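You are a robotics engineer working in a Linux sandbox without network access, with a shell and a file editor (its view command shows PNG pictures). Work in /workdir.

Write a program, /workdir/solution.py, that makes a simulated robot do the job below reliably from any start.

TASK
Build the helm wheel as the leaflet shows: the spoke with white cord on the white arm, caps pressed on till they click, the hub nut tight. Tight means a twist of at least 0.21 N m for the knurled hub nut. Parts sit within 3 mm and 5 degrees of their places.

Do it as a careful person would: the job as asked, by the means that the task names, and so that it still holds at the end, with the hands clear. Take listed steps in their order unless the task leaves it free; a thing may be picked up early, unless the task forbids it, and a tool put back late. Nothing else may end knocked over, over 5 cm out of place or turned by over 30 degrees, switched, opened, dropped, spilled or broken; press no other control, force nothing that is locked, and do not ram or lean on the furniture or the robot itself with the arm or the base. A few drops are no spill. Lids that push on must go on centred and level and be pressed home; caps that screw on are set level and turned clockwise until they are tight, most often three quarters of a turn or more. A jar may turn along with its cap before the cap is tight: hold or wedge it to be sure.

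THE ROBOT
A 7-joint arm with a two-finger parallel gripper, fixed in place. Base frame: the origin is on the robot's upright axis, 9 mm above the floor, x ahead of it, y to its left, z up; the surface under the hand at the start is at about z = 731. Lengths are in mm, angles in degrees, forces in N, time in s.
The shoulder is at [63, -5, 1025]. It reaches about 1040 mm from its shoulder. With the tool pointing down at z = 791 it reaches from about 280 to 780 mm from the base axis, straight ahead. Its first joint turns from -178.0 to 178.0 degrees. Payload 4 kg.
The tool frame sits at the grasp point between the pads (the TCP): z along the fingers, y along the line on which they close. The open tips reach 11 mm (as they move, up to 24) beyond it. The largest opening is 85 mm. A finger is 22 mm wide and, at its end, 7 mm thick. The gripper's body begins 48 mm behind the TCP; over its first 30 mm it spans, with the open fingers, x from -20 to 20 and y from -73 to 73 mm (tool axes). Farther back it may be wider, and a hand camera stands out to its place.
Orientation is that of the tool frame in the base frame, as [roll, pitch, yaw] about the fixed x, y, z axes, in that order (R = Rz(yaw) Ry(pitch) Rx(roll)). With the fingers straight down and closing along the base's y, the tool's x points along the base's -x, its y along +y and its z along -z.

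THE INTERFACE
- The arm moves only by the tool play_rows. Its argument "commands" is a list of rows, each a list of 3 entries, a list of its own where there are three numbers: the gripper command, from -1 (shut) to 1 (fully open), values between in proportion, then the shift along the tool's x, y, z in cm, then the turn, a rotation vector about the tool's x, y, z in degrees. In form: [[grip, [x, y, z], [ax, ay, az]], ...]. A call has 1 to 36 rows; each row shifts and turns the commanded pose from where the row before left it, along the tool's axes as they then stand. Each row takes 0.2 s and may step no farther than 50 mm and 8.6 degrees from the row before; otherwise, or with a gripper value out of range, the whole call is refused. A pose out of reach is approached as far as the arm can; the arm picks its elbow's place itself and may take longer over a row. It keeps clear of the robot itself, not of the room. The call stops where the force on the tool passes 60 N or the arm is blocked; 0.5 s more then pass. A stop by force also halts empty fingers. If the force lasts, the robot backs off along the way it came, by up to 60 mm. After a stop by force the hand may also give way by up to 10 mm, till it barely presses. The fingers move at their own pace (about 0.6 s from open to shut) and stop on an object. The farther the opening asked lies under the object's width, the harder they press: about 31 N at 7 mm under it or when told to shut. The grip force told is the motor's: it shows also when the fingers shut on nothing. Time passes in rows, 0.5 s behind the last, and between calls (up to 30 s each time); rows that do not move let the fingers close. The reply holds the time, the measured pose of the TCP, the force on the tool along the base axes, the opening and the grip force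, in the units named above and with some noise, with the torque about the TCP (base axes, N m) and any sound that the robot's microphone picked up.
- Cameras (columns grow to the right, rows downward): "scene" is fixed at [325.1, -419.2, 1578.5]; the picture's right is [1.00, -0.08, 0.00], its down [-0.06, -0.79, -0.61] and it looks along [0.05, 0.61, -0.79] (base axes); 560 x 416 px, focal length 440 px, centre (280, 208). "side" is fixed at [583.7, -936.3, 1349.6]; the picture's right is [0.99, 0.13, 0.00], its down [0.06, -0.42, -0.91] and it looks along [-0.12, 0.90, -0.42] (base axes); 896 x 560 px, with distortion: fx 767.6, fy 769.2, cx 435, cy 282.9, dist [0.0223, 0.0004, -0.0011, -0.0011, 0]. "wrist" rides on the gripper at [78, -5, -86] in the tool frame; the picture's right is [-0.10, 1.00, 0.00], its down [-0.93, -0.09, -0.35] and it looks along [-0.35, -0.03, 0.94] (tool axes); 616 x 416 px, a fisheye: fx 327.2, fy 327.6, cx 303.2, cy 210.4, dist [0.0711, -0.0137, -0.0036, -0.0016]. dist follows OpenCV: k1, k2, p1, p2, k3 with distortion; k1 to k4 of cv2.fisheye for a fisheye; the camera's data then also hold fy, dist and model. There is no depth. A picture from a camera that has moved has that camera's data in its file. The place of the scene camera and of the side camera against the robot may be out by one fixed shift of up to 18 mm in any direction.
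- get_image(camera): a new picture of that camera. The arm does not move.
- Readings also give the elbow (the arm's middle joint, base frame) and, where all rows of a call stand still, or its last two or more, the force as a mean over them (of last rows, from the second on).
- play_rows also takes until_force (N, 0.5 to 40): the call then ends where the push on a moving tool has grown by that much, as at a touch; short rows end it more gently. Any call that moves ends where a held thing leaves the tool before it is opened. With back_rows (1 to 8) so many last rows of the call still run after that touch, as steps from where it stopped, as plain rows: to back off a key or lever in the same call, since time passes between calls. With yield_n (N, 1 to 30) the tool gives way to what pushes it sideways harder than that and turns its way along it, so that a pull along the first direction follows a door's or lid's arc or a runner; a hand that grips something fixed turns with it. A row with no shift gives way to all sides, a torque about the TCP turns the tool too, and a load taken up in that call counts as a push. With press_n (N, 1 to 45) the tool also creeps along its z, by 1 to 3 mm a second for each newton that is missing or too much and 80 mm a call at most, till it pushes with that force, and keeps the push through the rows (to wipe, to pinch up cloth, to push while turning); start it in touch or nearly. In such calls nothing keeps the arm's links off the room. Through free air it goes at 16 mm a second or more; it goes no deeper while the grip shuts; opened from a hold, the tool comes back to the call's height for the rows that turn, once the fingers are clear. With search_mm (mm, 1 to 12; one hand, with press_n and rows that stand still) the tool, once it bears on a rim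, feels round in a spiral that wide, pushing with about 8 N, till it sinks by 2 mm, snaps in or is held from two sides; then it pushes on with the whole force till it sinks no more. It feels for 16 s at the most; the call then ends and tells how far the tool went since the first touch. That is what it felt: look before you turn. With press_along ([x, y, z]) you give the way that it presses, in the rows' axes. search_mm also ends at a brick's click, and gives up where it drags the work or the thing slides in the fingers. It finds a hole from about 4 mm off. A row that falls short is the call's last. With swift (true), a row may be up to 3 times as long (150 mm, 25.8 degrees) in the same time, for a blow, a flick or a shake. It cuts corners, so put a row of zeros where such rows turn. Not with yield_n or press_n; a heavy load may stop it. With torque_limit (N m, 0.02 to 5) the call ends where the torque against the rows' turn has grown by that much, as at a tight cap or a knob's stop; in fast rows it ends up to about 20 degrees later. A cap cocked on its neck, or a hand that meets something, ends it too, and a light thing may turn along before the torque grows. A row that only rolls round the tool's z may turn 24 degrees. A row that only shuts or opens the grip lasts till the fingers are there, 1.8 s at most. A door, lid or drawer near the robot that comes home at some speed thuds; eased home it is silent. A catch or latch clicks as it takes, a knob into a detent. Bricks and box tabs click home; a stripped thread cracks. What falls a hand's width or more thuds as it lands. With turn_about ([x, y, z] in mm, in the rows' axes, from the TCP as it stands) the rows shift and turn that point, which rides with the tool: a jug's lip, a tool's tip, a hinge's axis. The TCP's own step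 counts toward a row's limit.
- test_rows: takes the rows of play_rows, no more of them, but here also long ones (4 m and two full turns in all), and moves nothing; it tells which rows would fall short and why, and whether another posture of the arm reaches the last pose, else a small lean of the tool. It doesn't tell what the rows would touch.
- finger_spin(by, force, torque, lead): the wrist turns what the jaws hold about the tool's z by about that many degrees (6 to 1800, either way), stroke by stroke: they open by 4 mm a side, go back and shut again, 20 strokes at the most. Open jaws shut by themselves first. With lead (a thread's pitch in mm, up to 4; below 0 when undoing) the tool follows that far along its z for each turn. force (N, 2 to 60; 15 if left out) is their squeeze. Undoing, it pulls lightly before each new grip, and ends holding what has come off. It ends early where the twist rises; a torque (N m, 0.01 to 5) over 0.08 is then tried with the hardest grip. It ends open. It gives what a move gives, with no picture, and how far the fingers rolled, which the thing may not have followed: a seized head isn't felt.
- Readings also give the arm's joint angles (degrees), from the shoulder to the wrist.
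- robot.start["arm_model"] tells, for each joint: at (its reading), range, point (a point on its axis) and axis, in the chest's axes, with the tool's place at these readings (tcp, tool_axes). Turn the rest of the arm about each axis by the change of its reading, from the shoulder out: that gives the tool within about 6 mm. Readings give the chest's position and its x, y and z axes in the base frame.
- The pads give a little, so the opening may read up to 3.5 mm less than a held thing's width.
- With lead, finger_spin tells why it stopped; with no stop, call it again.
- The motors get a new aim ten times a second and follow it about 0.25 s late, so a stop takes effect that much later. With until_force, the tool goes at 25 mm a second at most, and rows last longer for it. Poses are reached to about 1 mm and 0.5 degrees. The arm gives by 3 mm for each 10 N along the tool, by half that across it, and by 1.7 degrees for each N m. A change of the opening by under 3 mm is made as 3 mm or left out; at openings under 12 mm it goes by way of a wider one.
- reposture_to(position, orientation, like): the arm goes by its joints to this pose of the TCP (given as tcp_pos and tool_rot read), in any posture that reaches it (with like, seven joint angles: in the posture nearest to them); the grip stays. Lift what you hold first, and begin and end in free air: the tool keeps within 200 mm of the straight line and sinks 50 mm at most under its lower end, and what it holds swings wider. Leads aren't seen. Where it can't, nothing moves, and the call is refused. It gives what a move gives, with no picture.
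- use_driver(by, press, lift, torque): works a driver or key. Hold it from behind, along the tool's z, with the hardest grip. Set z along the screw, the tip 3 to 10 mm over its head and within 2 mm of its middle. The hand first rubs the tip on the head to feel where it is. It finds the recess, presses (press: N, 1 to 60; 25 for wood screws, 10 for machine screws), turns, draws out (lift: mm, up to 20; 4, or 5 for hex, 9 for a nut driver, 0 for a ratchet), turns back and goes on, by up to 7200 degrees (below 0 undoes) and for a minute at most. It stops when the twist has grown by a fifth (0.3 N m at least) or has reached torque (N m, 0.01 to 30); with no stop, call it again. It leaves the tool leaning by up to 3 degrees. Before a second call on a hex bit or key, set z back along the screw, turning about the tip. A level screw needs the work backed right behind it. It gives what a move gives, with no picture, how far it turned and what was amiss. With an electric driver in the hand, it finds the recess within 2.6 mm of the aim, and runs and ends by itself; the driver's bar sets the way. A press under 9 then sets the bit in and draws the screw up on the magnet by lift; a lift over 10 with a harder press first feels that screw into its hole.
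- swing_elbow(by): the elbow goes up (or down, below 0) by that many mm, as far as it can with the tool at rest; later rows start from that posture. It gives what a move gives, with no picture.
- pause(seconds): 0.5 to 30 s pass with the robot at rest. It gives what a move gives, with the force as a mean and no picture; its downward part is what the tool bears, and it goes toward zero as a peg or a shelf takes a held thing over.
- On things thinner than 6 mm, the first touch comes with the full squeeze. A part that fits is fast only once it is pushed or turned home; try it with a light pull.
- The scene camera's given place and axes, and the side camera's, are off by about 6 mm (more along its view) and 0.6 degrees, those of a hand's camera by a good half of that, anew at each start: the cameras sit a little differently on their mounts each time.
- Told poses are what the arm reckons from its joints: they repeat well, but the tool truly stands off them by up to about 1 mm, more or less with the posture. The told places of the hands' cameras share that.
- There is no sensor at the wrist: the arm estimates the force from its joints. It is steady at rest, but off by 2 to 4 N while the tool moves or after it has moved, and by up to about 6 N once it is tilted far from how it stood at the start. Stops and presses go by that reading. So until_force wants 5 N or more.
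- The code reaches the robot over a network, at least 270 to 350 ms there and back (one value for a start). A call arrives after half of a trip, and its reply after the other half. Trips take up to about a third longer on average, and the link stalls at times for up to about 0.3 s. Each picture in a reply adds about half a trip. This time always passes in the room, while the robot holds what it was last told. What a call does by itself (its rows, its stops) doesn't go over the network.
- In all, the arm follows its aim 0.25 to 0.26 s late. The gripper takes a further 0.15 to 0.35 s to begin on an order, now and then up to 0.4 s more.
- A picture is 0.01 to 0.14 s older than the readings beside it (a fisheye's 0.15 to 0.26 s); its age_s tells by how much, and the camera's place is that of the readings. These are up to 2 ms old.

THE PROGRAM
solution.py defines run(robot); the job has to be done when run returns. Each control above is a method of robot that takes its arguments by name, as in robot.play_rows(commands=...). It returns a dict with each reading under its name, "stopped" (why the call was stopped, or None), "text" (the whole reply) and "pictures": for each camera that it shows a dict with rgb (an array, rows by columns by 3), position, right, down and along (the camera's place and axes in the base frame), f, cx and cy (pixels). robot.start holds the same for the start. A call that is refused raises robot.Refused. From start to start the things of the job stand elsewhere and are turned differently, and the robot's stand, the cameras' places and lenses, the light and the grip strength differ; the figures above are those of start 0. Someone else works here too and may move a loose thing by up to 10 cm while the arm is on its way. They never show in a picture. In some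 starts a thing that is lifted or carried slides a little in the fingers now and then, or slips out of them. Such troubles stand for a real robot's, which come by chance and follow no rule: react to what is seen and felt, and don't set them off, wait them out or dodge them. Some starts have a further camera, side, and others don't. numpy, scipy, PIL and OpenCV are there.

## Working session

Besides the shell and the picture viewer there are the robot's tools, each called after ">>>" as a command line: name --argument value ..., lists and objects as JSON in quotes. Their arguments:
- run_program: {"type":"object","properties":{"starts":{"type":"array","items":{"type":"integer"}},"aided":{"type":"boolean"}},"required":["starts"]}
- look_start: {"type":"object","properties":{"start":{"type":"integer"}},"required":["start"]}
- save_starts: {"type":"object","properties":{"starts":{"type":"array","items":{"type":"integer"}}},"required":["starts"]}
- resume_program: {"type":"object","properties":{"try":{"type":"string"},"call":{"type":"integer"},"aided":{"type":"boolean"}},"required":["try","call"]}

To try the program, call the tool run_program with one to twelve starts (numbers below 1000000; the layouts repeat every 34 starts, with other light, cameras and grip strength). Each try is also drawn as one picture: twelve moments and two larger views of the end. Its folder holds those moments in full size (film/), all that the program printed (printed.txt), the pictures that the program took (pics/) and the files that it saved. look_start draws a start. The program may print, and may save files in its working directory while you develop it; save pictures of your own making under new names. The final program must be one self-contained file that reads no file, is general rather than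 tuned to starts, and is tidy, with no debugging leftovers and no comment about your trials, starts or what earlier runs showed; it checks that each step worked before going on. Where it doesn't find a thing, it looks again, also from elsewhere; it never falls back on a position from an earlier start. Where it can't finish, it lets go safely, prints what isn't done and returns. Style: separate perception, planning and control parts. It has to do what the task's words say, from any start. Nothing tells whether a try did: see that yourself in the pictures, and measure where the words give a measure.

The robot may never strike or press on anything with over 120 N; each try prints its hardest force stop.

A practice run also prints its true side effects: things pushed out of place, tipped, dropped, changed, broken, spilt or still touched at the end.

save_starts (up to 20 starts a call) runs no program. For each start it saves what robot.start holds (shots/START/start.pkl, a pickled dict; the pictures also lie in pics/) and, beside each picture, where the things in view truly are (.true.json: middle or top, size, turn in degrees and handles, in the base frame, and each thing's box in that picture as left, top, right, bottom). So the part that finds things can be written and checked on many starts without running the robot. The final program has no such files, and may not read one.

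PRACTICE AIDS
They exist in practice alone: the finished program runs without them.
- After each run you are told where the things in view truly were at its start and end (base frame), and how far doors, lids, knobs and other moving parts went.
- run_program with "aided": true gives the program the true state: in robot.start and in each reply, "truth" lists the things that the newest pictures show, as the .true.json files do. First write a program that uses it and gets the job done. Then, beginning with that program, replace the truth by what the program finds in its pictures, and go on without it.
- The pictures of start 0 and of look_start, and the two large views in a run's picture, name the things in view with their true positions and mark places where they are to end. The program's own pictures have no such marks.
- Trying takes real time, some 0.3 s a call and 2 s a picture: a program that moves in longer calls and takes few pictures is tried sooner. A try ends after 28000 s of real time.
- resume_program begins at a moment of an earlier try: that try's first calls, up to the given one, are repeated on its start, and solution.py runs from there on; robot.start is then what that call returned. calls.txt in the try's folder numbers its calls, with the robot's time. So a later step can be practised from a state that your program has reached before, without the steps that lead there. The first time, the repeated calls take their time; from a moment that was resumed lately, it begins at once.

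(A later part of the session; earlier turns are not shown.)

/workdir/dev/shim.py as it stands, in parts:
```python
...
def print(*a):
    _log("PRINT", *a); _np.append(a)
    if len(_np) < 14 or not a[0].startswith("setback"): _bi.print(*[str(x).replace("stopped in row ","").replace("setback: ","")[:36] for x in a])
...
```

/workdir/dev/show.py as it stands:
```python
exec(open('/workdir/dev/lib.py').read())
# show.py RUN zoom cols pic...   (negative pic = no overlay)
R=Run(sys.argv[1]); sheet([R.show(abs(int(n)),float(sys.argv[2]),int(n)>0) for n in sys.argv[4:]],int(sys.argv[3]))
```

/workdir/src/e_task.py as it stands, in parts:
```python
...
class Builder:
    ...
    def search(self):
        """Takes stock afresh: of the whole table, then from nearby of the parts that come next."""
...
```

```bash
cd /workdir && cat src/d_control.py; cat dev/shim.py; cat dev/x_drop.py; cat dev/lg.sh dev/ctx.sh
```

```text
# ======================================================================================
# Control
# ======================================================================================

class Setback(Exception):
    """A step went wrong in a way that another attempt may mend."""


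class Arm:
    """Moves the tool to poses in the base frame and takes pictures with the hand camera."""

    def __init__(self, robot):
        self.robot, self.reading = robot, robot.start
        self.aim, self.opening = self.tool, self.gap    # as commanded
        self.mount, self.clicks = None, 0

    @property
    def tool(self):
        out = pose(*self.reading["tcp_pos"])
        out[:3, :3] = Rotation.from_euler("xyz", self.reading["tool_rot"], degrees=True).as_matrix()
        return out

    @property
    def gap(self):
        return self.reading["finger_gap"]

    @property
    def joints(self):
        return self.reading["joint angles"]

    @property
    def contorted(self):
        """Whether the elbow hangs low, or the wrist is flipped or wound up to its stop."""
        _, _, swing, _, forearm_roll, bend, winding = self.joints
        return abs(swing) > 70 or abs(forearm_roll) > 120 or bend < 0 or abs(winding) > 174

    def call(self, name, **arguments):
        try:
            self.reading = getattr(self.robot, name)(**arguments)
        except self.robot.Refused as refusal:
            self.aim = self.tool
            raise Setback(f"{name} was refused: {refusal}") from None
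        self.clicks += any(sound in self.reading["text"] for sound in ("snap", "click"))
        return self.reading

    def play(self, poses, **options):
        """Goes through the poses, one a row; returns why it was stopped, or None."""
        grip = float(np.clip(self.opening / 42.5 - 1, -1, 1))
        for first in range(0, len(poses), 36):
            rows = []
            for goal in poses[first:first + 36]:
                step = untwist(inverse(self.aim) @ goal).round(1)
                self.aim = self.aim @ twist(step)
                rows.append([grip, (step[:3] / 10).tolist(), step[3:].tolist()])
            stopped = self.call("play_rows", commands=rows, **options)["stopped"]
            if stopped:
                self.aim = self.tool
                return stopped
        return None

    def line(self, goal, step, start=None):
        start = self.aim if start is None else start
        whole = untwist(inverse(start) @ goal)
        count = int(max(np.linalg.norm(whole[:3]) / step, np.linalg.norm(whole[3:]) / 6)) + 1
        return list(start @ twist(np.outer(np.arange(1, count + 1) / count, whole)))

    def follow(self, poses):
        """A move through free air."""
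        stopped = self.play(poses)
        miss = untwist(inverse(self.aim) @ self.tool)
        if stopped or np.linalg.norm(miss[:3]) > 8 or np.linalg.norm(miss[3:]) > 3:
            self.take_stock()
            raise Setback(stopped or "the arm fell short")

    def move(self, goal, step=15.0):
        self.follow(self.line(goal, step))

    def feel_along(self, poses, force):
        """Goes gently through the poses; tells whether it touched something on the way."""
        starts = [self.aim] + poses
        stopped = self.play(poses, until_force=force)
        if stopped and "measured" not in stopped:
            here = self.tool[:3, 3]
            way = [place for start, goal in zip(starts, poses) for place in self.line(goal, 0.3, start)]
            self.aim = min(way, key=lambda place: np.linalg.norm(place[:3, 3] - here))
        return bool(stopped)

    def feel_to(self, goal, force=8.0, step=5.0):
        return self.feel_along(self.line(goal, step), force)

    def feel_for_hole(self):
        """Feels round in a spiral till the held part sinks, then eases off; returns where it got to."""
        push, give = 10.0, 0.47
        self.play([self.aim] * 3, press_n=push, search_mm=4, press_along=(-self.aim[2, :3]).tolist())
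        found = self.tool
        self.aim = raised(found, -push * give)
        self.move(found)
        return found

    def spin(self, angle, torque):
        """Screws on what lies between the fingers; tells whether the twist rose to this torque."""
        stopped = self.call("finger_spin", by=angle, force=15, torque=torque, lead=THREAD_PITCH)["stopped"]
        self.take_stock()
        self.opening = self.gap
        return bool(stopped) and "torque asked for" in stopped

    def raise_elbow(self):
        if abs(self.joints[2]) > 35:
            self.call("swing_elbow", by=300)

    def reposture(self, goal, azimuth):
        """Goes by the joints to a pose in free air, elbow up and wrist unwound."""
        orientation = Rotation.from_matrix(goal[:3, :3]).as_euler("xyz", degrees=True)
        self.call("reposture_to", position=goal[:3, 3].tolist(), orientation=orientation.tolist(),
                  like=[azimuth, 25, 0, 75, 0, 80, 0])
        self.take_stock()

    def grip(self, opening):
        self.opening = opening
        self.play([self.aim])

    def rest(self):
        self.call("pause", seconds=0.5)

    def take_stock(self):
        self.rest()
        self.aim = self.tool

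    def look(self):
        """A picture at rest in free air, which also keeps the reckoned aim from drifting."""
        self.rest()
        drift = untwist(inverse(self.aim) @ self.tool)
        play = np.array([0.9, 0.9, 0.9, 0.35, 0.35, 0.35])
        self.aim = self.aim @ twist(drift - 0.8 * drift * (abs(drift) < play))
        picture = self.robot.get_image(camera="wrist")["pictures"]["wrist"]
        if self.mount is None:
            self.mount = Mount(inverse(self.tool) @ told_pose(picture))
        return View(picture, self.mount, self.gap)


# ---- development shim ----
import time as _time, pickle as _pickle, traceback as _tb, builtins as _bi
np.set_printoptions(precision=2, suppress=True, linewidth=200)
_out = open('out.txt', 'w'); _rec = []; _N = dict(call=0, pic=0); _t0 = _time.time()
def _log(*a): _out.write(' '.join(map(str, a)) + '\n'); _out.flush()
_np = []
def print(*a):
    _log("PRINT", *a); _np.append(a)
    if len(_np) < 14 or not a[0].startswith("setback"): _bi.print(*[str(x).replace("stopped in row ","").replace("setback: ","")[:36] for x in a])
def print_debug(*a): _log('   DBG', *a)
class _Spy:
    def __init__(s, r): s._r = r; s.start = r.start; s.Refused = r.Refused
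    def __getattr__(s, name):
        def f(**k):
            r = getattr(s._r, name)(**k); _N['call'] += 1
            if name == 'get_image':
                _N['pic'] += 1; _log('#%d' % _N['call'], 'PIC', _N['pic'])
                if r.get('truth'): _rec.append(dict(tag='truth', pic=_N['pic'], truth=r['truth']))
                return r
            o = {a: b for a, b in k.items() if a not in ('commands', 'seconds')}
            if 'commands' in k: c = k['commands']; o['n'] = len(c); o['g'] = round((c[0][0] + 1) * 42.5); o['d'] = np.round(10 * np.sum([x[1] for x in c], 0), 1).tolist()
            t = ' ; '.join(l for l in r['text'].split('\n') if not l.startswith(('chest', 'joints allow', 'elbow')))
            for a, b in (('time_s: ', 't'), ('tcp_pos: ', ''), ('tool_rot: ', ''), ('ft_force: ', 'F'), ('moment: ', 'M'), ('finger_gap: ', 'gap'), ('grasp_force: ', 'gf'), ('joint angles: ', 'q'), (', ', ' '), (' ; ', ' ')): t = t.replace(a, b)
            _log('#%d' % _N['call'], name, ' '.join('%s=%s' % x for x in o.items()).replace(', ', ' '), '|', t, '| STOP ' + str(r['stopped']) if r.get('stopped') else '')
            return r
        return f
_vi = View.__init__
def _view_init(s, *a, **k): _vi(s, *a, **k); s.n = _N['pic']; _rec.append(dict(tag='view', pic=s.n, gap=s.gap))
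View.__init__ = _view_init
_fs = fit_shape
def fit_shape(shape, guess, views, leeway, search=None, screens=()):
    t = _time.time(); f = _fs(shape, guess, views, leeway, search, screens)
    if _inside: _lastq.append(f.quality); return f
    return _note(f, t, shape, guess, views, leeway, search, screens)
_inside = []; _st = settle
def settle(kind, guess, views, search=4.0, screens=()):
    t = _time.time(); _inside.append(1); f = _st(kind, guess, views, search, screens); _inside.pop()
    return _note(f, t, SHAPES[kind], guess, views, None, search, screens) if len(views) == 1 else f
_fh = fit_held
def fit_held(kind, guess, view):
    t = _time.time(); _inside.append(1); f = _fh(kind, guess, view); _inside.pop()
    return _note(f, t, SHAPES[kind], guess, [view], None, None, ())
_hs = height_in_slot; _lastq = []
def height_in_slot(slot, views, bench):
    _inside.append(1); _lastq.clear(); h = _hs(slot, views, bench); _inside.pop()
    _log('   height', slot.name, 'pics', views[0].n, len(views), 'q %.2f' % max(_lastq), h if h is None else round(h, 1)); return h
_tf = Traces.find
def _find(s, hints):
    t = _time.time(); _inside.append(1); _lastq.clear(); p = _tf(s, hints); _inside.pop()
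    _log('   traces', s.kind, 'pics', s.views[0].n, _desc(p), p and untwist(p.place), 'maxq %.2f' % max(_lastq), '%.0fs' % (_time.time() - t))
    if p: _note(Fit(p.place, p.score, 0), t, SHAPES[s.kind], p.place, s.views, None, None, ())
    return p
Traces.find = _find
def _note(f, t, shape, guess, views, leeway, search, screens):
    nm = lambda x: next((k for k, v in SHAPES.items() if v is x), 'wheel')
    if len(views) == 1: _log('   fit', nm(shape), 'pic', views[0].n, 'q %.2f n %d' % (f.quality, f.count), untwist(inverse(guess) @ f.place), '%.1fs' % (_time.time() - t))
    if views: _rec.append(dict(tag='fit', shape=nm(shape), guess=guess, place=f.place, q=f.quality, pics=[v.n for v in views], gaps=[v.gap for v in views], told=views[0].mount.told, true=views[0].mount.true, leeway=leeway, search=search, screens=[(nm(a), b) for a, b in screens], filled=[s.filled for s in _B[0].bench.slots]))
    return f
def _desc(x):
    if isinstance(x, Slot): return x.name
    if isinstance(x, Grasp): return 'grasp(%s -> %s cost=%.0f open=%.0f polar=%s)' % (_desc(x.part), _desc(x.slot), x.cost, x.opening, _B[0].reach.polar(x.tool).round())
    if isinstance(x, Part): return '%s%s@%.0f,%.0f/%.0f s%.2f' % (x.kind, '*' * x.king + ('!%.0f' % np.degrees(np.arccos(x.place[2, 2].clip(-1, 1))) if x.place[2, 2] < .999 else ''), *x.place[:2, 3], yaw_of(x.place), x.score)
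    if isinstance(x, np.ndarray) and x.shape == (4, 4): return str(untwist(x))
    return str(x)[:60] if isinstance(x, (int, float, str, bool, np.ndarray, np.generic)) or x is None else type(x).__name__
def _wrap(name):
    g = getattr(Builder, name)
    def f(s, *a, **k):
        if name not in ('advance', 'fetch'): _log('==', name, *map(_desc, a), '(%.0fs)' % (_time.time() - _t0))
        try: r = g(s, *a, **k)
        except Setback as e: _log('== SETBACK in', name, e); raise
        if name in ('survey', 'look_around'): _log('   loose', len(s.bench.loose), *map(_desc, s.bench.loose))
        if name in ('lower_into', 'fetch'): _log('   ->', name, r)
        if name == 'inspect': _log('   -> inspect', [x.name for x in r])
        if name == 'calibrate_on': _log('   mount', untwist(inverse(s.arm.mount.told) @ s.arm.mount.true), 'frame', _desc(s.bench.frame))
        if name in ('survey', 'look_around', 'advance', 'back_off', 'inspect'):
            _rec.append(dict(tag='bench', call=_N['call'], pic=_N['pic'], frame=s.bench.frame, leaflet=s.bench.leaflet, tint=s.bench.tint, loose=[dict(vars(p)) for p in s.bench.loose], filled=[x.filled for x in s.bench.slots], told=s.arm.mount.told, true=s.arm.mount.true))
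            _pickle.dump(_rec, open('rec.pkl', 'wb'))
        return r
    setattr(Builder, name, f)
for _n in list(vars(Builder)):
    if callable(vars(Builder)[_n]) and not _n.startswith('_') and _n not in ('travel', 'overview', 'overview_of', 'fit_wheel', 'close_views', 'take_inventory', 'check_load', 'shows_seated'): _wrap(_n)
_B = []; _bi0 = Builder.__init__
def _binit(s, r): _B.append(s); _bi0(s, r)
Builder.__init__ = _binit
_run = run
def run(robot):
    try: _run(_Spy(robot))
    except Exception: _log(_tb.format_exc()); _bi.print(_tb.format_exc()[-600:])
    _pickle.dump(_rec, open('rec.pkl', 'wb')); _log('END %.0fs' % (_time.time() - _t0), _N)


# ---- practice only: let parts fall near the end of their way ----
_rng = None; _plan = {}; _seen = {}
_seat0 = Builder.seat
def _seat(self, slot, seat):
    global _rng
    arm, bench, kind = self.arm, self.bench, slot.kind
    if _rng is None:
        _rng = np.random.default_rng(int(abs(bench.frame[0, 3]) * 1000) % 100000)
        _plan.update(spoke=[_rng.integers(1, 7)], rim=[_rng.integers(1, 7)], cap=[_rng.integers(1, 7)], plate=[1], nut=[1])
    _seen[kind] = _seen.get(kind, 0) + 1
    if _seen[kind] not in _plan[kind]:
        return _seat0(self, slot, seat)
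    goal = raised(bench.frame @ seat @ inverse(self.load.place), slot.rise + 10)
    tools = bench.route(arm.aim, arm.joints[6], goal, arm.gap, self.load)
    left = _rng.uniform(*dict(spoke=(3, 50), rim=(3, 35), cap=(2, 14), plate=(10, 150), nut=(10, 140))[kind])
    fine = [p for a, b in zip([arm.aim] + tools, tools) for p in arm.line(b, 2, a)]
    stop = [t for t in fine if apart(t[:3, 3], goal[:3, 3]) > left][-1]
    if kind == 'cap' and _rng.random() < .5:
        stop = pose(*left * direction(np.array(_rng.uniform(0, 360)))) @ goal
    arm.follow([t for t in tools if apart(t[:3, 3], goal[:3, 3]) > left + 15])
    arm.move(stop)
    print_debug('DROP', kind, 'left %.0f' % left, 'r %.0f' % apart(stop[:3, 3], bench.frame[:3, 3]))
    arm.grip(arm.gap + 14); arm.move(raised(arm.aim, 25)); arm.grip(0)
    raise Setback('test drop ' + kind)
Builder.seat = _seat
#!/bin/bash
# lg.sh RUN 'from-regex' nlines [width]
sed -n "/$2/,\$p" $(ls -d /workdir/runs/*$1 | tail -1)/out.txt | grep -v -e ' pause ' -e swing_elbow | sed -E 's/ q\[[^]]*\]//; s/mean force: \[[^]]*\] //; s/play_rows/pr/; s/\| STOP.*/STOP/; s/; the commanded pose is now the measured one//; s/the force on the tool changed by as much as/force/' | head -$3 | cut -c1-${4:-260}
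#!/bin/bash
# ctx.sh RUN regex before after [width] [max matches]
grep -v -e ' pause ' -e swing_elbow $(ls -d /workdir/runs/*$1 | tail -1)/out.txt | grep -m${6:-1} -B$3 -A$4 -E "$2" | sed -E 's/ q\[[^]]*\]//; s/mean force: \[[^]]*\] //; s/ M\[[^]]*\]//; s/play_rows/pr/; s/until_force/uf/; s/\| STOP.*/STOP/; s/; the commanded pose.*//' | cut -c1-${5:-190}
```

```bash
cd /workdir && dev/lg.sh 016_start28 'DROP nut' 70 210
```

```text
   DBG DROP nut left 23 r 24
#740 pr n=1 g=46 d=[0.0 0.0 0.0] | t1699.6 [414.0 340.7 832.1] [-180.0 -0.1 38.6] F[-0.2 -0.8 1.0] M[0.08 -0.23 -0.08] gap45.6 gf0.1 
#741 pr n=2 g=46 d=[0.0 0.0 -25.0] | t1701.0 [413.8 340.0 857.6] [-179.9 -0.1 38.6] F[-0.4 0.3 -1.1] M[-0.01 -0.31 -0.03] gap45.6 gf0.1 
#742 pr n=1 g=0 d=[0.0 0.0 0.0] | t1702.7 [413.8 340.1 857.2] [-180.0 -0.1 38.6] F[-0.3 0.3 -1.1] M[-0.02 -0.3 -0.05] gap0.0 gf25.5 
== SETBACK in seat test drop nut
== SETBACK in fetch test drop nut
== SETBACK in advance test drop nut
PRINT setback: test drop nut
== back_off (1990s)
#744 pr n=2 g=0 d=[0.0 0.0 -30.0] | t1705.5 [414.8 340.9 887.6] [-180.0 -0.2 38.6] F[-0.9 -1.0 -1.0] M[0.12 -0.35 -0.05] gap0.0 gf25.8 
== look_around [413.83 340.13 832.2 ] (1992s)
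#745 pr n=12 g=85 d=[-99.4 83.3 6.9] | t1708.9 [383.9 215.6 869.2] [-180.0 -14.0 33.5] F[0.6 -1.0 -0.7] M[0.12 -0.22 -0.03] gap84.8 gf0.1 
#747 PIC 136
#748 pr n=12 g=85 d=[-2.8 -139.9 -0.8] | t1714.2 [287.5 315.7 869.3] [180.0 -13.8 54.2] F[1.4 0.7 -2.1] M[0.07 -0.03 0.0] gap84.8 gf0.0 
#750 PIC 137
#751 pr n=12 g=85 d=[124.4 20.8 37.1] | t1719.5 [383.4 407.6 869.4] [-179.8 -19.8 51.3] F[-1.9 -1.0 -0.3] M[0.06 -0.61 -0.18] gap84.8 gf0.0 
#753 PIC 138
#754 pr n=12 g=85 d=[-3.0 140.0 -0.8] | t1724.8 [479.1 305.7 869.1] [-179.9 -20.0 36.1] F[0.8 0.4 -0.9] M[-0.18 -0.16 0.01] gap84.8 gf0.0 
#756 PIC 139
== find_wheel list (2010s)
== find_fallen nut list [413.83 340.13 832.2 ] (2012s)
   height hub nut pics 136 4 q 0.57 None
   traces nut pics 136 None None maxq 0.73 20s
   loose 0
   -> fetch False
== search (2033s)
== survey (2033s)
#757 pr n=15 g=85 d=[-4.0 -86.8 -206.8] | t1742.9 [369.7 326.3 1063.9] [-180.0 -16.5 46.2] F[1.9 0.5 -0.8] M[-0.1 -0.04 -0.03] gap84.8 gf0.1 
#759 PIC 140
#760 pr n=30 g=85 d=[-56.2 493.9 -16.4] | t1752.0 [426.3 -160.5 1063.8] [-179.9 -15.0 -23.5] F[-0.9 0.3 -0.8] M[-0.14 -0.31 -0.05] gap84.8 gf0.0 
#762 PIC 141
#763 pr n=15 g=85 d=[-3.7 -195.5 -1.0] | t1758.1 [458.8 31.0 1064.1] [179.9 -15.3 4.5] F[0.0 -2.3 -0.2] M[0.35 -0.21 -0.03] gap84.8 gf0.2 
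#765 PIC 142
#766 pr n=15 g=85 d=[-3.6 -195.5 -1.1] | t1764.1 [397.6 214.6 1064.2] [179.8 -14.8 32.3] F[0.4 0.4 0.4] M[-0.13 -0.18 -0.15] gap84.8 gf0.1 
#768 PIC 143
#769 pr n=15 g=85 d=[-3.9 -195.5 -1.2] | t1770.1 [256.9 347.5 1064.2] [179.9 -15.2 60.5] F[-0.6 0.2 -0.9] M[0.02 -0.39 -0.08] gap84.8 gf0.1 
#771 PIC 144
#772 pr n=15 g=85 d=[-3.7 -195.4 -1.0] | t1776.0 [70.4 399.7 1064.1] [-179.9 -15.1 88.5] F[-0.1 -1.2 0.7] M[0.13 -0.25 -0.18] gap84.8 gf0.1 
#775 PIC 145
#776 pr n=15 g=85 d=[-3.9 -195.4 -1.0] | t1784.8 [-117.8 357.5 1064.5] [-180.0 -15.0 116.5] F[0.7 0.8 -0.6] M[-0.09 -0.21 -0.18] gap84.8 gf0.2 
#779 PIC 146
#780 pr n=18 g=85 d=[227.8 36.9 75.2] | t1792.5 [-184.2 591.4 1063.9] [-179.8 -21.9 112.4] F[-0.5 -1.3 -1.1] M[0.08 -0.41 -0.25] gap84.8 gf0.1 
#783 PIC 147
#784 pr n=18 g=85 d=[-2.8 245.8 -1.1] | t1801.3 [55.4 639.8 1064.5] [-179.9 -22.0 90.4] F[1.1 0.5 -0.6] M[0.05 -0.16 -0.14] gap84.8 gf0.1 
#786 PIC 148
#787 pr n=18 g=85 d=[-2.9 245.7 -1.2] | t1807.8 [295.2 595.6 1064.6] [-179.9 -22.1 68.4] F[0.5 0.5 -0.3] M[-0.14 -0.18 -0.1] gap84.8 gf0.1 
#789 PIC 149
#790 pr n=18 g=85 d=[-2.9 245.7 -1.3] | t1814.4 [501.0 464.0 1065.5] [-179.9 -21.9 46.3] F[0.7 0.5 -1.4] M[-0.05 -0.24 -0.14] gap84.8 gf0.2 
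#792 PIC 150
#793 pr n=18 g=85 d=[-2.8 245.8 -1.0] | t1821.0 [642.4 264.9 1065.2] [-179.8 -22.2 24.5] F[-0.1 -0.6 0.6] M[0.05 -0.26 -0.05] gap84.8 gf0.0 
#795 PIC 151
#796 pr n=18 g=85 d=[-3.0 245.8 -1.2] | t1827.5 [699.7 27.0 1065.5] [179.9 -22.1 2.6] F[0.6 -1.2 -0.4] M[0.23 -0.12 -0.09] gap84.8 gf0.1 
#798 PIC 152
#799 pr n=18 g=85 d=[-3.2 245.7 -0.1] | t1834.2 [664.1 -214.1 1064.3] [-179.8 -22.1 -19.6] F[1.2 -0.6 1.0] M[0.11 -0.03 -0.08] gap84.8 gf0.0 
#801 PIC 153
   loose 0
== look_around [404.96 362.83 744.33] (2118s)
#802 pr n=35 g=85 d=[-299.4 -477.9 102.6] | t1848.5 [380.7 235.9 868.6] [179.8 -14.9 36.4] F[-0.4 -1.9 -2.0] M[0.28 -0.46 -0.09] gap84.8 gf0.1 
#804 PIC 154
#805 pr n=12 g=85 d=[-2.8 -140.0 -0.9] | t1853.8 [279.9 332.1 868.6] [180.0 -14.6 56.4] F[1.7 0.5 -0.4] M[-0.1 -0.06 0.0] gap84.8 gf0.0 
#807 PIC 155
#808 pr n=12 g=85 d=[124.2 20.2 37.2] | t1859.0 [370.3 426.5 869.4] [179.8 -19.8 54.5] F[-1.0 -0.3 -1.0] M[0.01 -0.52 -0.21] gap84.8 gf0.1 
#810 PIC 156
#811 pr n=12 g=85 d=[-2.0 139.8 -0.6] | t1864.4 [471.1 330.5 869.6] [-180.0 -19.9 38.8] F[0.8 -0.3 -1.4] M[0.02 -0.18 -0.11] gap84.8 gf0.1 
#813 PIC 157
== find_wheel list (2141s)
== find_fallen nut list [404.96 362.83 744.33] (2142s)
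   height hub nut pics 154 4 q 0.71 -7.7
   traces nut pics 154 nut@425,331/-0 s0.71 [424.54 330.98 767.66  -1.06  -1.68  -0.03] maxq 0.71 11s
   loose 1 nut@425,331/-0 s0.71
```

```bash
cd /workdir && dev/lg.sh 016_start36 'DROP cap' 110 190 | grep -v '^#.*PIC'
```

```text
   DBG DROP cap left 2 r 124
#459 pr n=1 g=30 d=[0.0 0.0 0.0] | t1022.0 [499.5 -69.4 812.4] [179.9 0.1 70.2] F[0.3 -2.2 1.0] M[0.44 0.08 0.13] gap30.4 gf0.1 
#460 pr n=2 g=30 d=[0.0 0.0 -25.0] | t1023.2 [500.3 -69.7 837.8] [179.8 0.0 70.2] F[0.2 -1.4 -0.2] M[0.46 0.09 0.07] gap30.4 gf0.0 
#461 pr n=1 g=0 d=[0.0 0.0 0.0] | t1024.7 [500.3 -69.6 837.4] [179.9 0.1 70.2] F[0.7 -1.2 0.3] M[0.41 0.14 0.08] gap0.0 gf31.6 
== SETBACK in seat test drop cap
== SETBACK in fetch test drop cap
== SETBACK in advance test drop cap
PRINT setback: test drop cap
== back_off (1198s)
#463 pr n=2 g=0 d=[0.0 0.0 -30.0] | t1027.2 [500.1 -70.1 867.9] [179.8 0.1 70.2] F[0.9 -0.4 -0.9] M[0.08 0.07 -0.14] gap0.0 gf31.2 
== look_around [500.33 -69.66 812.4 ] (1199s)
#464 pr n=24 g=85 d=[-115.7 -5.4 -13.5] | t1032.8 [387.1 -122.1 871.3] [-180.0 -10.2 -20.4] F[1.0 -1.1 1.7] M[0.39 0.24 0.08] gap85.1 gf0.0 
#467 pr n=12 g=85 d=[-3.0 -139.9 -0.7] | t1037.8 [408.8 14.8 871.8] [179.8 -9.8 2.6] F[-0.6 -2.6 0.0] M[0.5 -0.12 0.01] gap85.1 gf0.0 
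#470 pr n=12 g=85 d=[125.8 22.9 32.3] | t1042.8 [540.1 -5.1 871.3] [179.8 -19.9 -0.4] F[-1.0 -1.0 1.0] M[0.16 -0.01 0.07] gap85.1 gf0.0 
#473 pr n=12 g=85 d=[-2.4 140.0 -0.8] | t1047.8 [517.9 -143.1 871.3] [-179.9 -19.9 -17.4] F[1.9 -0.5 1.8] M[0.16 0.41 0.28] gap85.1 gf0.2 
== find_wheel list (1217s)
   loose 7 plate@559,-483/0 s0.95 cap@709,-364/0 s0.93 cap@515,-608/0 s0.87 cap@671,-437/0 s0.80 cap@308,-40/-0 s0.87 nut@370,-219/0 s0.85 cap!127@488,-106/-119 s0.85
== pick grasp(cap@308,-40/-0 s0.87 -> cap 2 cost=13 open=30 polar=[252.  -9. 774.  -6.  -8.  -0.]) (1224s)
#476 pr n=15 g=30 d=[-225.6 -40.2 24.3] | t1059.6 [315.0 -41.7 818.7] [179.9 7.9 -15.3] F[1.6 -1.7 0.6] M[0.42 0.26 0.07] gap29.9 gf0.1 
   fit cap pic 92 q 0.86 n 93 [-0.75 -0.22 -0.    0.    0.    0.  ] 0.0s
#479 pr n=2 g=30 d=[-0.7 0.5 17.0] | t1062.7 [311.2 -41.4 801.7] [179.9 8.0 -14.8] F[1.6 -1.4 1.3] M[0.21 0.22 0.03] gap29.9 gf0.0 
#480 pr until_force=8.0 n=6 g=30 d=[0.0 0.0 28.0] | t1064.7 [308.0 -40.8 773.8] [179.9 8.0 -14.8] F[1.0 -0.9 2.6] M[0.32 0.05 0.01] gap29.9 gf0.1 
#481 pr n=1 g=0 d=[0.0 0.0 0.0] | t1066.3 [308.2 -40.8 774.1] [179.9 7.9 -14.8] F[1.3 -1.1 2.8] M[0.32 0.06 0.01] gap16.1 gf38.7 
#482 pr n=3 g=0 d=[-4.2 0.0 -29.7] | t1067.7 [308.0 -40.8 804.5] [179.9 7.9 -14.8] F[-0.2 -1.4 -1.4] M[0.32 -0.05 -0.08] gap16.1 gf38.9 
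== seat cap 2 [ 60.5  104.79  24.     0.     0.    90.  ] (1237s)
#483 pr n=15 g=0 d=[41.2 -127.7 -15.5] | t1071.6 [364.4 90.9 813.7] [180.0 8.2 11.3] F[0.2 -2.6 0.6] M[0.51 -0.17 -0.03] gap15.6 gf38.9 
== lower_into cap 2 [ 60.5  104.79  24.     0.     0.    90.  ] False (1241s)
   fit cap pic 93 q 0.71 n 38 [-2.51  0.   -0.06  0.   -0.    0.  ] 0.1s
   fit wheel pic 93 q 0.84 n 1203 [-0.3   0.54  0.04  0.05 -0.01 -0.04] 0.2s
#486 pr n=1 g=0 d=[-2.2 0.2 5.2] | t1074.7 [361.5 90.8 808.4] [180.0 8.2 11.3] F[1.3 -0.6 1.6] M[0.24 0.16 0.0] gap15.6 gf38.6 
#487 pr until_force=10 n=9 g=0 d=[2.0 0.0 13.8] | t1076.7 [362.4 90.7 807.6] [180.0 8.2 11.3] F[0.9 -1.0 0.9] M[0.3 -0.06 0.03] gap15.6 gf38.6 stopped in row 6: force was asked; the commande
#488 pr n=1 g=0 d=[-1.0 0.0 -6.7] | t1077.7 [361.5 90.4 814.5] [180.0 8.1 11.3] F[0.3 -0.3 0.3] M[0.34 0.09 0.18] gap15.6 gf38.7 
   -> lower_into False
== lower_into cap 2 [ 60.5  104.79  24.     0.     0.    90.  ] True (1254s)
   fit cap pic 94 q 0.77 n 39 [ 0.24 -0.11 -0.08  0.   -0.   -0.  ] 0.1s
   fit wheel pic 94 q 0.85 n 1170 [ 0.02  0.16 -0.05  0.05  0.   -0.02] 0.2s
#491 pr n=1 g=0 d=[1.1 0.0 4.8] | t1080.7 [361.8 90.7 809.6] [180.0 8.2 11.3] F[0.2 -1.8 1.6] M[0.51 -0.08 0.14] gap15.6 gf38.5 
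#492 pr until_force=10 n=9 g=0 d=[2.0 0.0 13.9] | t1082.7 [362.2 90.6 807.9] [180.0 8.2 11.3] F[0.2 -1.2 1.8] M[0.35 -0.03 -0.07] gap15.6 gf38.4 stopped in row 6: force was asked; the comman
#493 pr press_n=10.0 search_mm=4 press_along=[0.1400787718174328 -3.470764890988914e-05 0.9901403620101038] n=3 g=0 d=[0.0 0.0 0.0] | t1086.9 [364.1 90.8 801.9] [-179.9 7.9 11.3] F[0.0 -1.4 
#494 pr n=1 g=0 d=[-0.6 0.0 -4.7] | t1087.9 [364.0 90.9 806.4] [-179.9 7.9 11.3] F[0.5 -1.4 -0.7] M[0.29 -0.04 -0.02] gap15.6 gf37.8 
#495 pr n=1 g=0 d=[-1.7 0.0 -12.3] | t1088.9 [364.3 90.9 819.0] [-179.9 7.8 11.3] F[1.2 -1.7 -1.3] M[0.22 0.28 -0.11] gap15.6 gf38.8 
   -> lower_into False
== lower_into cap 2 [ 60.5  104.79  24.     0.     0.    90.  ] True (1290s)
   fit cap pic 95 q 0.77 n 39 [-0.3   0.84 -0.01 -0.   -0.   -0.  ] 0.1s
   fit wheel pic 95 q 0.83 n 1243 [-0.13  0.08 -0.2   0.06 -0.02  0.  ] 0.2s
#498 pr n=1 g=0 d=[-1.6 -0.7 9.5] | t1092.0 [360.8 90.6 809.5] [-179.9 7.9 11.3] F[1.0 -0.7 1.2] M[0.24 0.21 0.08] gap15.6 gf38.9 
#499 pr until_force=10 n=9 g=0 d=[1.9 0.0 13.8] | t1094.1 [361.4 91.0 807.6] [-179.9 7.9 11.3] F[2.1 -0.7 1.7] M[0.35 0.28 0.05] gap15.6 gf38.7 stopped in row 6: force was asked; the command
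#500 pr press_n=10.0 search_mm=4 press_along=[0.14020481483383174 0.0003577070556570835 0.9901224580540898] n=3 g=0 d=[0.0 0.0 0.0] | t1098.5 [364.2 90.9 801.9] [-179.9 7.9 11.3] F[0.5 -0.8 
#501 pr n=1 g=0 d=[-0.6 0.0 -4.7] | t1099.5 [364.0 90.8 806.3] [-179.9 7.9 11.3] F[1.5 -1.4 -1.1] M[0.43 -0.07 -0.07] gap15.6 gf39.0 
#502 pr n=1 g=0 d=[-1.7 0.0 -12.3] | t1100.5 [364.2 90.9 819.2] [-179.9 7.8 11.3] F[0.7 -2.2 -0.6] M[0.5 0.03 -0.13] gap15.6 gf38.7 
   -> lower_into False
== SETBACK in seat the cap 2 does not go on
== SETBACK in fetch the cap 2 does not go on
== SETBACK in advance the cap 2 does not go on
PRINT setback: the cap 2 does not go on
== back_off (1328s)
#504 pr n=2 g=0 d=[-2.7 0.0 -29.8] | t1103.0 [365.8 90.9 848.8] [-179.9 7.9 11.3] F[1.0 -0.5 -2.0] M[0.09 0.0 -0.01] gap15.6 gf38.4 
== set_down (1330s)
#505 pr n=12 g=0 d=[29.5 -125.4 36.4] | t1109.2 [353.7 220.0 807.9] [180.0 8.1 20.1] F[0.8 -1.4 0.6] M[0.3 0.0 -0.07] gap15.6 gf39.0 
#506 pr until_force=8.0 n=11 g=0 d=[4.3 0.0 30.7] | t1112.2 [353.2 219.6 776.8] [180.0 8.1 20.1] F[1.0 -1.4 3.0] M[0.33 -0.03 0.02] gap15.6 gf39.0 
== let_go (1344s)
#507 pr n=2 g=23 d=[0.0 0.0 0.0] | t1113.8 [353.3 219.6 777.2] [180.0 8.1 20.1] F[1.0 -1.4 3.2] M[0.31 -0.03 0.02] gap22.4 gf0.1 
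#508 pr n=1 g=23 d=[0.0 0.0 0.0] | t1114.8 [353.3 219.6 777.2] [180.0 8.1 20.1] F[1.0 -1.4 3.1] M[0.32 -0.02 0.02] gap22.4 gf0.0 
#509 pr n=4 g=23 d=[0.0 0.0 -15.0] | t1116.5 [356.0 220.4 792.3] [180.0 8.1 20.1] F[0.1 -0.5 -0.2] M[0.22 -0.03 0.03] gap22.4 gf0.2 
#510 pr n=3 g=23 d=[-3.5 0.0 -34.8] | t1117.9 [356.8 221.0 828.0] [180.0 8.0 20.1] F[0.7 -0.3 -0.5] M[-0.07 0.11 -0.09] gap22.4 gf0.0 
== look_around [360.62  90.27 794.14] (1347s)
#511 pr n=18 g=85 d=[-114.5 203.8 -39.9] | t1122.3 [295.4 -1.3 876.6] [179.8 -0.2 -0.3] F[2.0 -0.3 0.7] M[0.08 0.36 -0.01] gap84.7 gf0.2 
#514 pr n=12 g=85 d=[-4.7 -139.9 4.7] | t1127.3 [255.0 130.9 871.7] [179.8 -0.1 33.7] F[2.2 -1.9 0.9] M[0.35 0.46 -0.1] gap84.7 gf0.0 
#517 pr n=12 g=85 d=[123.1 31.2 10.4] | t1132.3 [377.4 168.0 871.1] [179.9 -10.9 28.2] F[-0.6 0.2 -0.5] M[0.14 -0.02 0.09] gap84.7 gf0.0 
#520 pr n=12 g=85 d=[-3.2 140.0 -0.7] | t1137.3 [417.0 34.4 870.9] [-180.0 -10.6 5.6] F[0.9 0.1 1.1] M[0.0 0.22 -0.04] gap84.7 gf0.1 
== find_wheel list (1365s)
   loose 7 plate@559,-483/0 s0.95 cap@709,-364/0 s0.93 cap@515,-608/0 s0.87 cap@671,-437/0 s0.80 nut@370,-219/0 s0.85 cap!127@488,-106/-119 s0.85 cap@352,219/0 s0.82
== look_around [354.88 219.42 746.75] (1367s)
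#523 pr n=11 g=85 d=[-79.3 -92.3 -10.5] | t1144.5 [319.5 106.7 872.0] [-179.9 -2.9 22.6] F[1.5 -0.4 0.4] M[0.24 0.26 -0.07] gap84.7 gf0.1 
#526 pr n=12 g=85 d=[-3.9 -140.0 -0.1] | t1149.5 [237.0 218.3 872.0] [179.8 -2.8 51.0] F[1.1 -0.4 1.3] M[0.11 0.13 0.2] gap84.7 gf0.0 
#529 pr n=12 g=85 d=[128.0 27.9 19.8] | t1154.5 [342.8 297.4 871.9] [-179.7 -16.0 46.5] F[-1.5 -1.4 0.6] M[0.41 -0.12 -0.11] gap84.7 gf0.1 
#532 pr n=12 g=85 d=[-2.6 140.0 -0.7] | t1159.5 [426.1 185.4 871.5] [-179.8 -16.2 26.7] F[0.7 -0.7 2.4] M[0.21 0.41 -0.03] gap84.7 gf0.0 
== find_wheel list (1385s)
   loose 7 plate@559,-483/0 s0.95 cap@709,-364/0 s0.93 cap@515,-608/0 s0.87 cap@671,-437/0 s0.80 nut@370,-219/0 s0.85 cap!127@488,-106/-119 s0.85 cap@352,219/0 s0.86
== pick grasp(cap@352,219/0 s0.86 -> cap 2 cost=5 open=30 polar=[365.  37. 773.  -7.  -0.  -0.]) (1391s)
#535 pr n=12 g=30 d=[-56.9 -64.5 45.2] | t1171.0 [351.9 219.2 818.3] [-179.9 0.0 29.9] F[2.5 -1.7 1.6] M[0.42 0.28 0.2] gap30.4 gf0.1 
   fit cap pic 104 q 0.99 n 88 [-0.22 -0.13 -0.   -0.    0.    0.  ] 0.0s
#538 pr n=2 g=30 d=[-0.3 0.1 17.1] | t1174.0 [351.8 219.1 800.5] [-179.9 0.1 29.9] F[0.0 -0.1 1.2] M[0.15 0.11 -0.26] gap30.4 gf0.0 
#539 pr until_force=8.0 n=6 g=30 d=[0.1 0.0 28.0] | t1176.0 [351.8 219.0 772.9] [-179.9 0.1 29.9] F[0.2 -0.7 1.8] M[0.18 0.32 -0.02] gap30.4 gf0.0 
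#540 pr n=1 g=0 d=[0.0 0.0 0.0] | t1177.4 [352.5 218.5 773.2] [-179.9 0.0 29.9] F[0.6 -0.4 2.0] M[0.18 0.16 0.04] gap15.6 gf38.7 
#541 pr n=3 g=0 d=[0.0 0.0 -30.0] | t1178.8 [351.8 218.5 802.7] [-180.0 0.1 29.9] F[0.1 0.8 -0.9] M[0.1 0.02 0.11] gap15.6 gf38.8 
== seat cap 2 [ 60.5  104.79  24.    -0.    -0.   -90.  ] (1404s)
#542 pr n=12 g=0 d=[-38.1 116.9 -10.1] | t1182.1 [363.1 90.7 813.4] [-179.9 0.1 11.0] F[1.0 0.5 0.4] M[0.0 0.17 0.14] gap16.1 gf39.1 
== lower_into cap 2 [ 60.5  104.79  24.    -0.    -0.   -90.  ] False (1408s)
   fit cap pic 105 q 0.89 n 53 [ 0.64 -0.52 -0.04  0.    0.   -0.  ] 0.0s
   fit wheel pic 105 q 0.84 n 1283 [-0.16 -0.04 -0.11  0.09  0.   -0.01] 0.2s
#545 pr n=1 g=0 d=[-0.5 -0.4 4.9] | t1185.2 [362.4 91.2 808.1] [-179.9 0.1 11.1] F[1.1 0.0 1.6] M[-0.01 -0.02 0.08] gap16.1 gf38.4 
```

```bash
cd /workdir && grep -n -E '^== (seat|press_cap|SETBACK in (seat|pick|press))|DROP|height (cap|hub)' runs/016_start36/out.txt | sed -n '/cap/,$p' | cut -c1-120 | head -70; ls runs/016_start36 runs/016_start36/film | head -30
```

```text
650:== seat cap 3 [-60.5  104.79  24.     0.     0.    90.  ] (1114s)
669:   height cap 3 pics 86 1 q 0.79 0.6
671:== press_cap cap 3 (1146s)
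686:== seat cap 4 [-121.    0.   24.    0.    0.  150.] (1186s)
689:   DBG DROP cap left 2 r 124
693:== SETBACK in seat test drop cap
724:== seat cap 2 [ 60.5  104.79  24.     0.     0.    90.  ] (1237s)
757:== SETBACK in seat the cap 2 does not go on
811:== seat cap 2 [ 60.5  104.79  24.    -0.    -0.   -90.  ] (1404s)
830:   height cap 2 pics 106 1 q 0.74 0.9
832:== press_cap cap 2 (1431s)
847:== seat cap 4 [-121.    0.   24.    0.    0.  150.] (1472s)
866:   height cap 4 pics 109 1 q 0.78 0.7
868:== press_cap cap 4 (1506s)
883:== seat cap 6 [  60.5  -104.79   24.      0.      0.    -30.  ] (1548s)
903:   height cap 6 pics 112 1 q 0.75 0.1
905:== press_cap cap 6 (1586s)
921:== seat cap 1 [121.   0.  24.   0.   0.  30.] (1637s)
942:   height cap 1 pics 115 1 q 0.76 -0.9
944:== press_cap cap 1 (1682s)
1242:   height cap 1 pics 189 4 q 0.72 -0.4
1243:   height cap 2 pics 189 4 q 0.88 -0.5
1244:   height cap 3 pics 189 4 q 0.82 -0.6
1245:   height cap 4 pics 189 4 q 0.76 -0.3
1246:   height cap 5 pics 189 4 q 0.47 None
1247:   height cap 6 pics 189 4 q 0.91 -0.2
1248:   height hub plate pics 189 4 q 0.39 None
1249:   height hub nut pics 189 4 q 0.53 None
runs/016_start36:
calls.txt
film
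film.png
out.txt
pics
printed.txt
rec.pkl
solution.py

runs/016_start36/film:
00_0s.png
01_66s.png
02_109s.png
03_202s.png
04_290s.png
05_465s.png
06_651s.png
07_957s.png
08_1118s.png
09_1376s.png
10_1614s.png
11_1924s.png
```

```bash
cd /workdir && python3 dev/show.py 016_start36 1 2 -93 93 -97 -98 && echo ok
```

```text
ok
```

View /workdir/tmp/a.png

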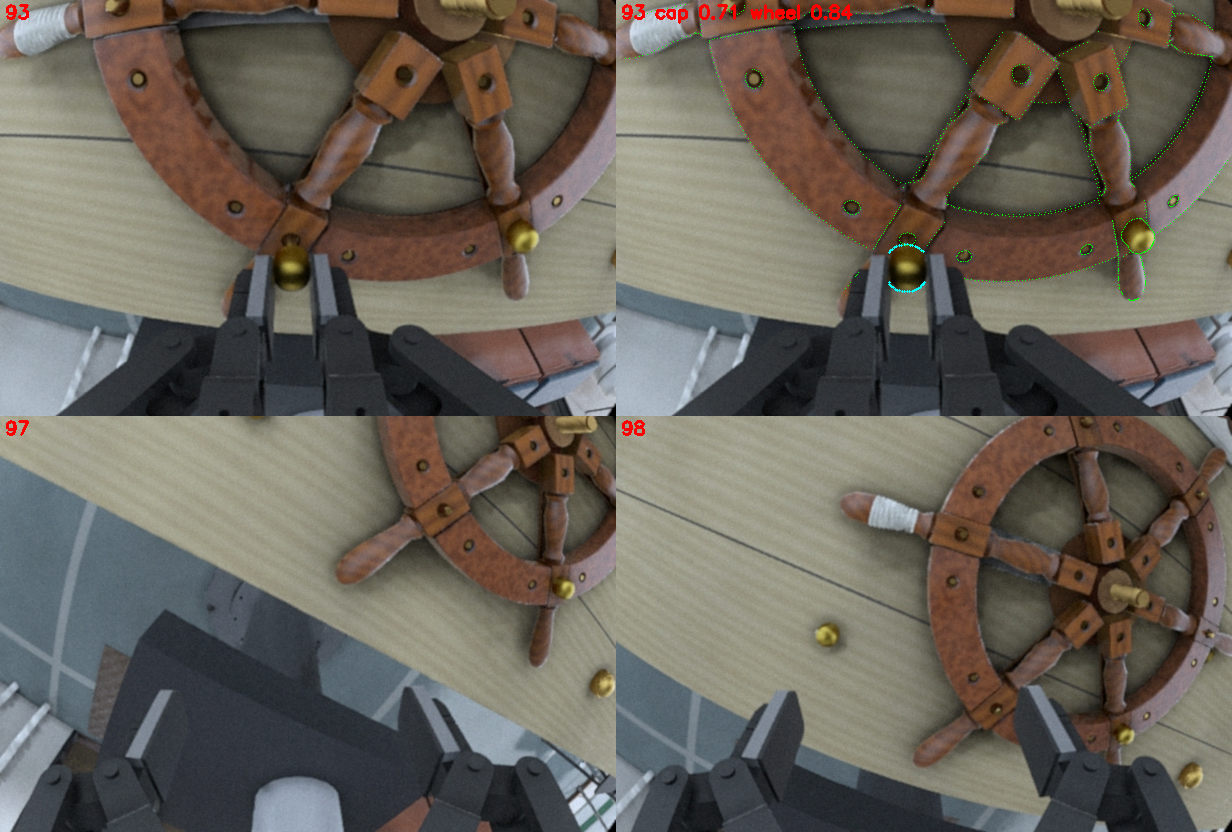

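```bash
cd /workdir && sed -n '944,1250p' runs/016_start36/out.txt | grep -v -e '^#' | cut -c1-200 | head -60; grep -A1 -m1 '^#493' runs/016_start36/out.txt | cut -c1-900
```

```text
== press_cap cap 1 (1682s)
== shift_wheel [8.23 4.75 0.  ] (1715s)
   fit wheel pic 116 q 0.80 n 1978 [-0.48 -0.36 -0.21  0.1  -0.03 -0.05] 0.3s
== let_go (1750s)
   -> fetch True
== look_around [482.14  54.1  746.75] (1776s)
== find_wheel list (1795s)
   loose 3 plate@559,-483/0 s0.95 nut@370,-219/0 s0.85 cap!127@488,-106/-119 s0.85
   -> fetch False
== search (1798s)
== survey (1798s)
   loose 3 plate@559,-483/0 s0.96 nut@370,-218/0 s0.80 cap@491,-101/-0 s0.88
== look_around [ 491.   -100.91  746.75] (1870s)
== find_wheel list (1890s)
   loose 3 plate@559,-483/0 s0.96 nut@370,-218/0 s0.80 cap!127@488,-105/-115 s0.88
   -> fetch False
== search (1895s)
== survey (1895s)
   loose 3 plate@559,-483/0 s0.96 nut@370,-218/0 s0.82 cap@491,-101/-0 s0.90
== look_around [ 491.37 -101.46  746.75] (1982s)
== find_wheel list (2003s)
   loose 3 plate@559,-483/0 s0.96 nut@370,-218/0 s0.82 cap!127@488,-106/-115 s0.90
   -> fetch False
== search (2008s)
== survey (2008s)
   loose 3 plate@559,-483/0 s0.96 nut@370,-218/0 s0.79 cap@491,-100/0 s0.87
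== look_around [ 491.19 -100.39  746.75] (2088s)
== find_wheel list (2110s)
   loose 3 plate@559,-483/0 s0.96 nut@370,-218/0 s0.79 cap!127@488,-106/-116 s0.90
   -> fetch False
== search (2119s)
== survey (2119s)
   loose 3 plate@559,-483/0 s0.92 nut@370,-218/0 s0.76 cap@491,-101/-0 s0.82
== finish (2196s)
== inspect (2196s)
== find_wheel list (2218s)
   height king spoke pics 189 4 q 0.83 -1.1
   height spoke 1 pics 189 4 q 0.86 0.0
   height spoke 2 pics 189 4 q 0.84 -1.1
   height spoke 3 pics 189 4 q 0.84 0.4
   height spoke 4 pics 189 4 q 0.89 0.0
   height spoke 5 pics 189 4 q 0.83 -0.2
   height rim piece 1 pics 189 4 q 0.95 0.1
   height rim piece 2 pics 189 4 q 0.91 -0.6
   height rim piece 3 pics 189 4 q 0.89 0.0
   height rim piece 4 pics 189 4 q 0.91 -0.7
   height rim piece 5 pics 189 4 q 0.94 -0.1
   height rim piece 6 pics 189 4 q 0.90 0.8
   height cap 1 pics 189 4 q 0.72 -0.4
   height cap 2 pics 189 4 q 0.88 -0.5
   height cap 3 pics 189 4 q 0.82 -0.6
   height cap 4 pics 189 4 q 0.76 -0.3
   height cap 5 pics 189 4 q 0.47 None
   height cap 6 pics 189 4 q 0.91 -0.2
   height hub plate pics 189 4 q 0.39 None
   height hub nut pics 189 4 q 0.53 None
   -> inspect ['cap 5', 'hub plate', 'hub nut']
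#493 play_rows press_n=10.0 search_mm=4 press_along=[0.1400787718174328 -3.470764890988914e-05 0.9901403620101038] n=3 g=0 d=[0.0 0.0 0.0] | t1086.9 [364.1 90.8 801.9] [-179.9 7.9 11.3] F[0.0 -1.4 2.2] mean force: [-0.46 -1.23 8.15] M[0.2 -0.18 0.11] gap15.6 gf38.4 q[3.6 32.0 -16.5 121.3 12.9 36.4 -18.0] the tool went since the first touch: [2.3 0.2 -5.8] stopped in row 3: it sank and bears again or is held from two sides; the commanded pose is now the measured one | STOP stopped in row 3: it sank and bears again, or is held from two sides; the commanded pose is now the measured one
#494 play_rows n=1 g=0 d=[-0.6 0.0 -4.7] | t1087.9 [364.0 90.9 806.4] [-179.9 7.9 11.3] F[0.5 -1.4 -0.7] M[0.29 -0.04 -0.02] gap15.6 gf37.8 q[3.4 31.4 -16.7 121.1 12.6 37.1 -17.7] 
```

```bash
cd /workdir && cat > dev/t_heights.py <<'E'
import re,glob,sys,collections,numpy as np
H=collections.defaultdict(list)
pos=lambda l: np.array(re.search(r'\| t[\d.]+ \[([^\]]*)\]',l).group(1).split(),float)
rise=dict(cap=6,rim=18,spoke=26,plate=30,nut=None)
for f in sorted(glob.glob('runs/01[3-9]*/out.txt')+glob.glob('runs/02*/out.txt')):
    L=[l for l in open(f) if ' pause ' not in l and 'PIC' not in l and not l.startswith('   fit')]
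    for i,l in enumerate(L):
        if l.startswith('== lower_into'):
            kind=next(k for k in ('spoke','rim','cap','plate','nut') if k in l)
            if not (L[i+1].startswith('#') and 'until_force' in L[i+2]): continue
            a,b=pos(L[i+1]),pos(L[i+2])
            res=next(x for x in L[i+2:] if 'lower_into' in x)
            H[kind].append((round(b[2]-a[2]+5,1),'True' in res and '->' in res))
            if 'press_n' in L[i+3]:
                c,d=pos(L[i+3]),pos(L[i+4])
                print(f[5:16],kind,'below entry %.1f -> %.1f -> %.1f'%(b[2]-a[2]+5,c[2]-a[2]+5,d[2]-a[2]+5),re.search(r'F\[[^\]]*\]',L[i+3]).group(0),L[i+3].split('touch:')[-1].split('|')[0][:95],res.strip()[-5:])
for k,v in H.items():
    print(k,len(v)); 
    c=collections.Counter((round(h*2)/2,ok) for h,ok in v); print('  ',sorted(c.items()))
E
python3 dev/t_heights.py | cut -c1-900
```

```text
013_start6/ spoke below entry -0.6 -> -26.2 -> -21.6 F[-0.8 -0.5 -0.5]  [-1.0 -0.6 -25.4] stopped in row 3: it sank and bears again or is held from two sides; the com  True
014_start25 cap below entry 1.0 -> -1.8 -> -2.2 F[-2.6 -4.9 10.7]  [-7.1 7.9 -2.6] 
 False
014_start25 cap below entry -1.7 -> -8.0 -> -3.8 F[-0.2 1.0 1.2]  [3.4 -6.5 -6.2] stopped in row 3: it sank and bears again or is held from two sides; the comma  True
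015_start37 spoke below entry -1.7 -> -26.5 -> -22.1 F[-0.3 2.3 -0.8]  [-0.4 -0.1 -25.0] stopped in row 3: it sank and bears again or is held from two sides; the com  True
016_start36 cap below entry 3.3 -> -2.7 -> 1.8 F[0.0 -1.4 2.2]  [2.3 0.2 -5.8] stopped in row 3: it sank and bears again or is held from two sides; the comman False
016_start36 cap below entry 3.1 -> -2.6 -> 1.8 F[0.5 -0.8 2.4]  [2.7 0.2 -5.8] stopped in row 3: it sank and bears again or is held from two sides; the comman False
spoke 267
   [((-28.0, True), 3), ((-27.5, True), 6), ((-27.0, True), 13), ((-26.5, True), 47), ((-26.0, True), 104), ((-25.5, True), 71), ((-25.0, True), 14), ((-24.5, True), 3), ((-2.0, False), 1), ((-1.5, True), 1), ((-1.0, False), 2), ((-0.5, False), 1), ((-0.5, True), 1)]
rim 261
   [((-19.5, True), 4), ((-19.0, True), 10), ((-18.5, True), 83), ((-18.0, True), 93), ((-17.5, True), 52), ((-17.0, True), 14), ((-16.5, True), 1), ((-14.0, True), 1), ((-12.5, False), 1), ((-4.0, False), 1), ((3.0, False), 1)]
cap 270
   [((-8.0, True), 1), ((-6.5, True), 4), ((-6.0, True), 2), ((-5.5, True), 19), ((-5.0, True), 72), ((-4.5, True), 78), ((-4.0, True), 55), ((-3.5, True), 18), ((-3.0, True), 5), ((-2.5, False), 1), ((-2.5, True), 3), ((-1.5, True), 1), ((-1.0, False), 1), ((-0.5, False), 1), ((0.0, False), 2), ((0.5, False), 1), ((1.0, False), 2), ((1.5, False), 1), ((3.0, False), 1), ((3.5, False), 1), ((4.0, False), 1)]
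plate 42
   [((-31.0, True), 1), ((-30.5, True), 7), ((-30.0, True), 11), ((-29.5, True), 14), ((-29.0, True), 8), ((-28.5, True), 1)]
nut 39
   [((-4.5, True), 1), ((-4.0, True), 6), ((-3.5, True), 18), ((-3.0, True), 13), ((-2.5, True), 1)]
```

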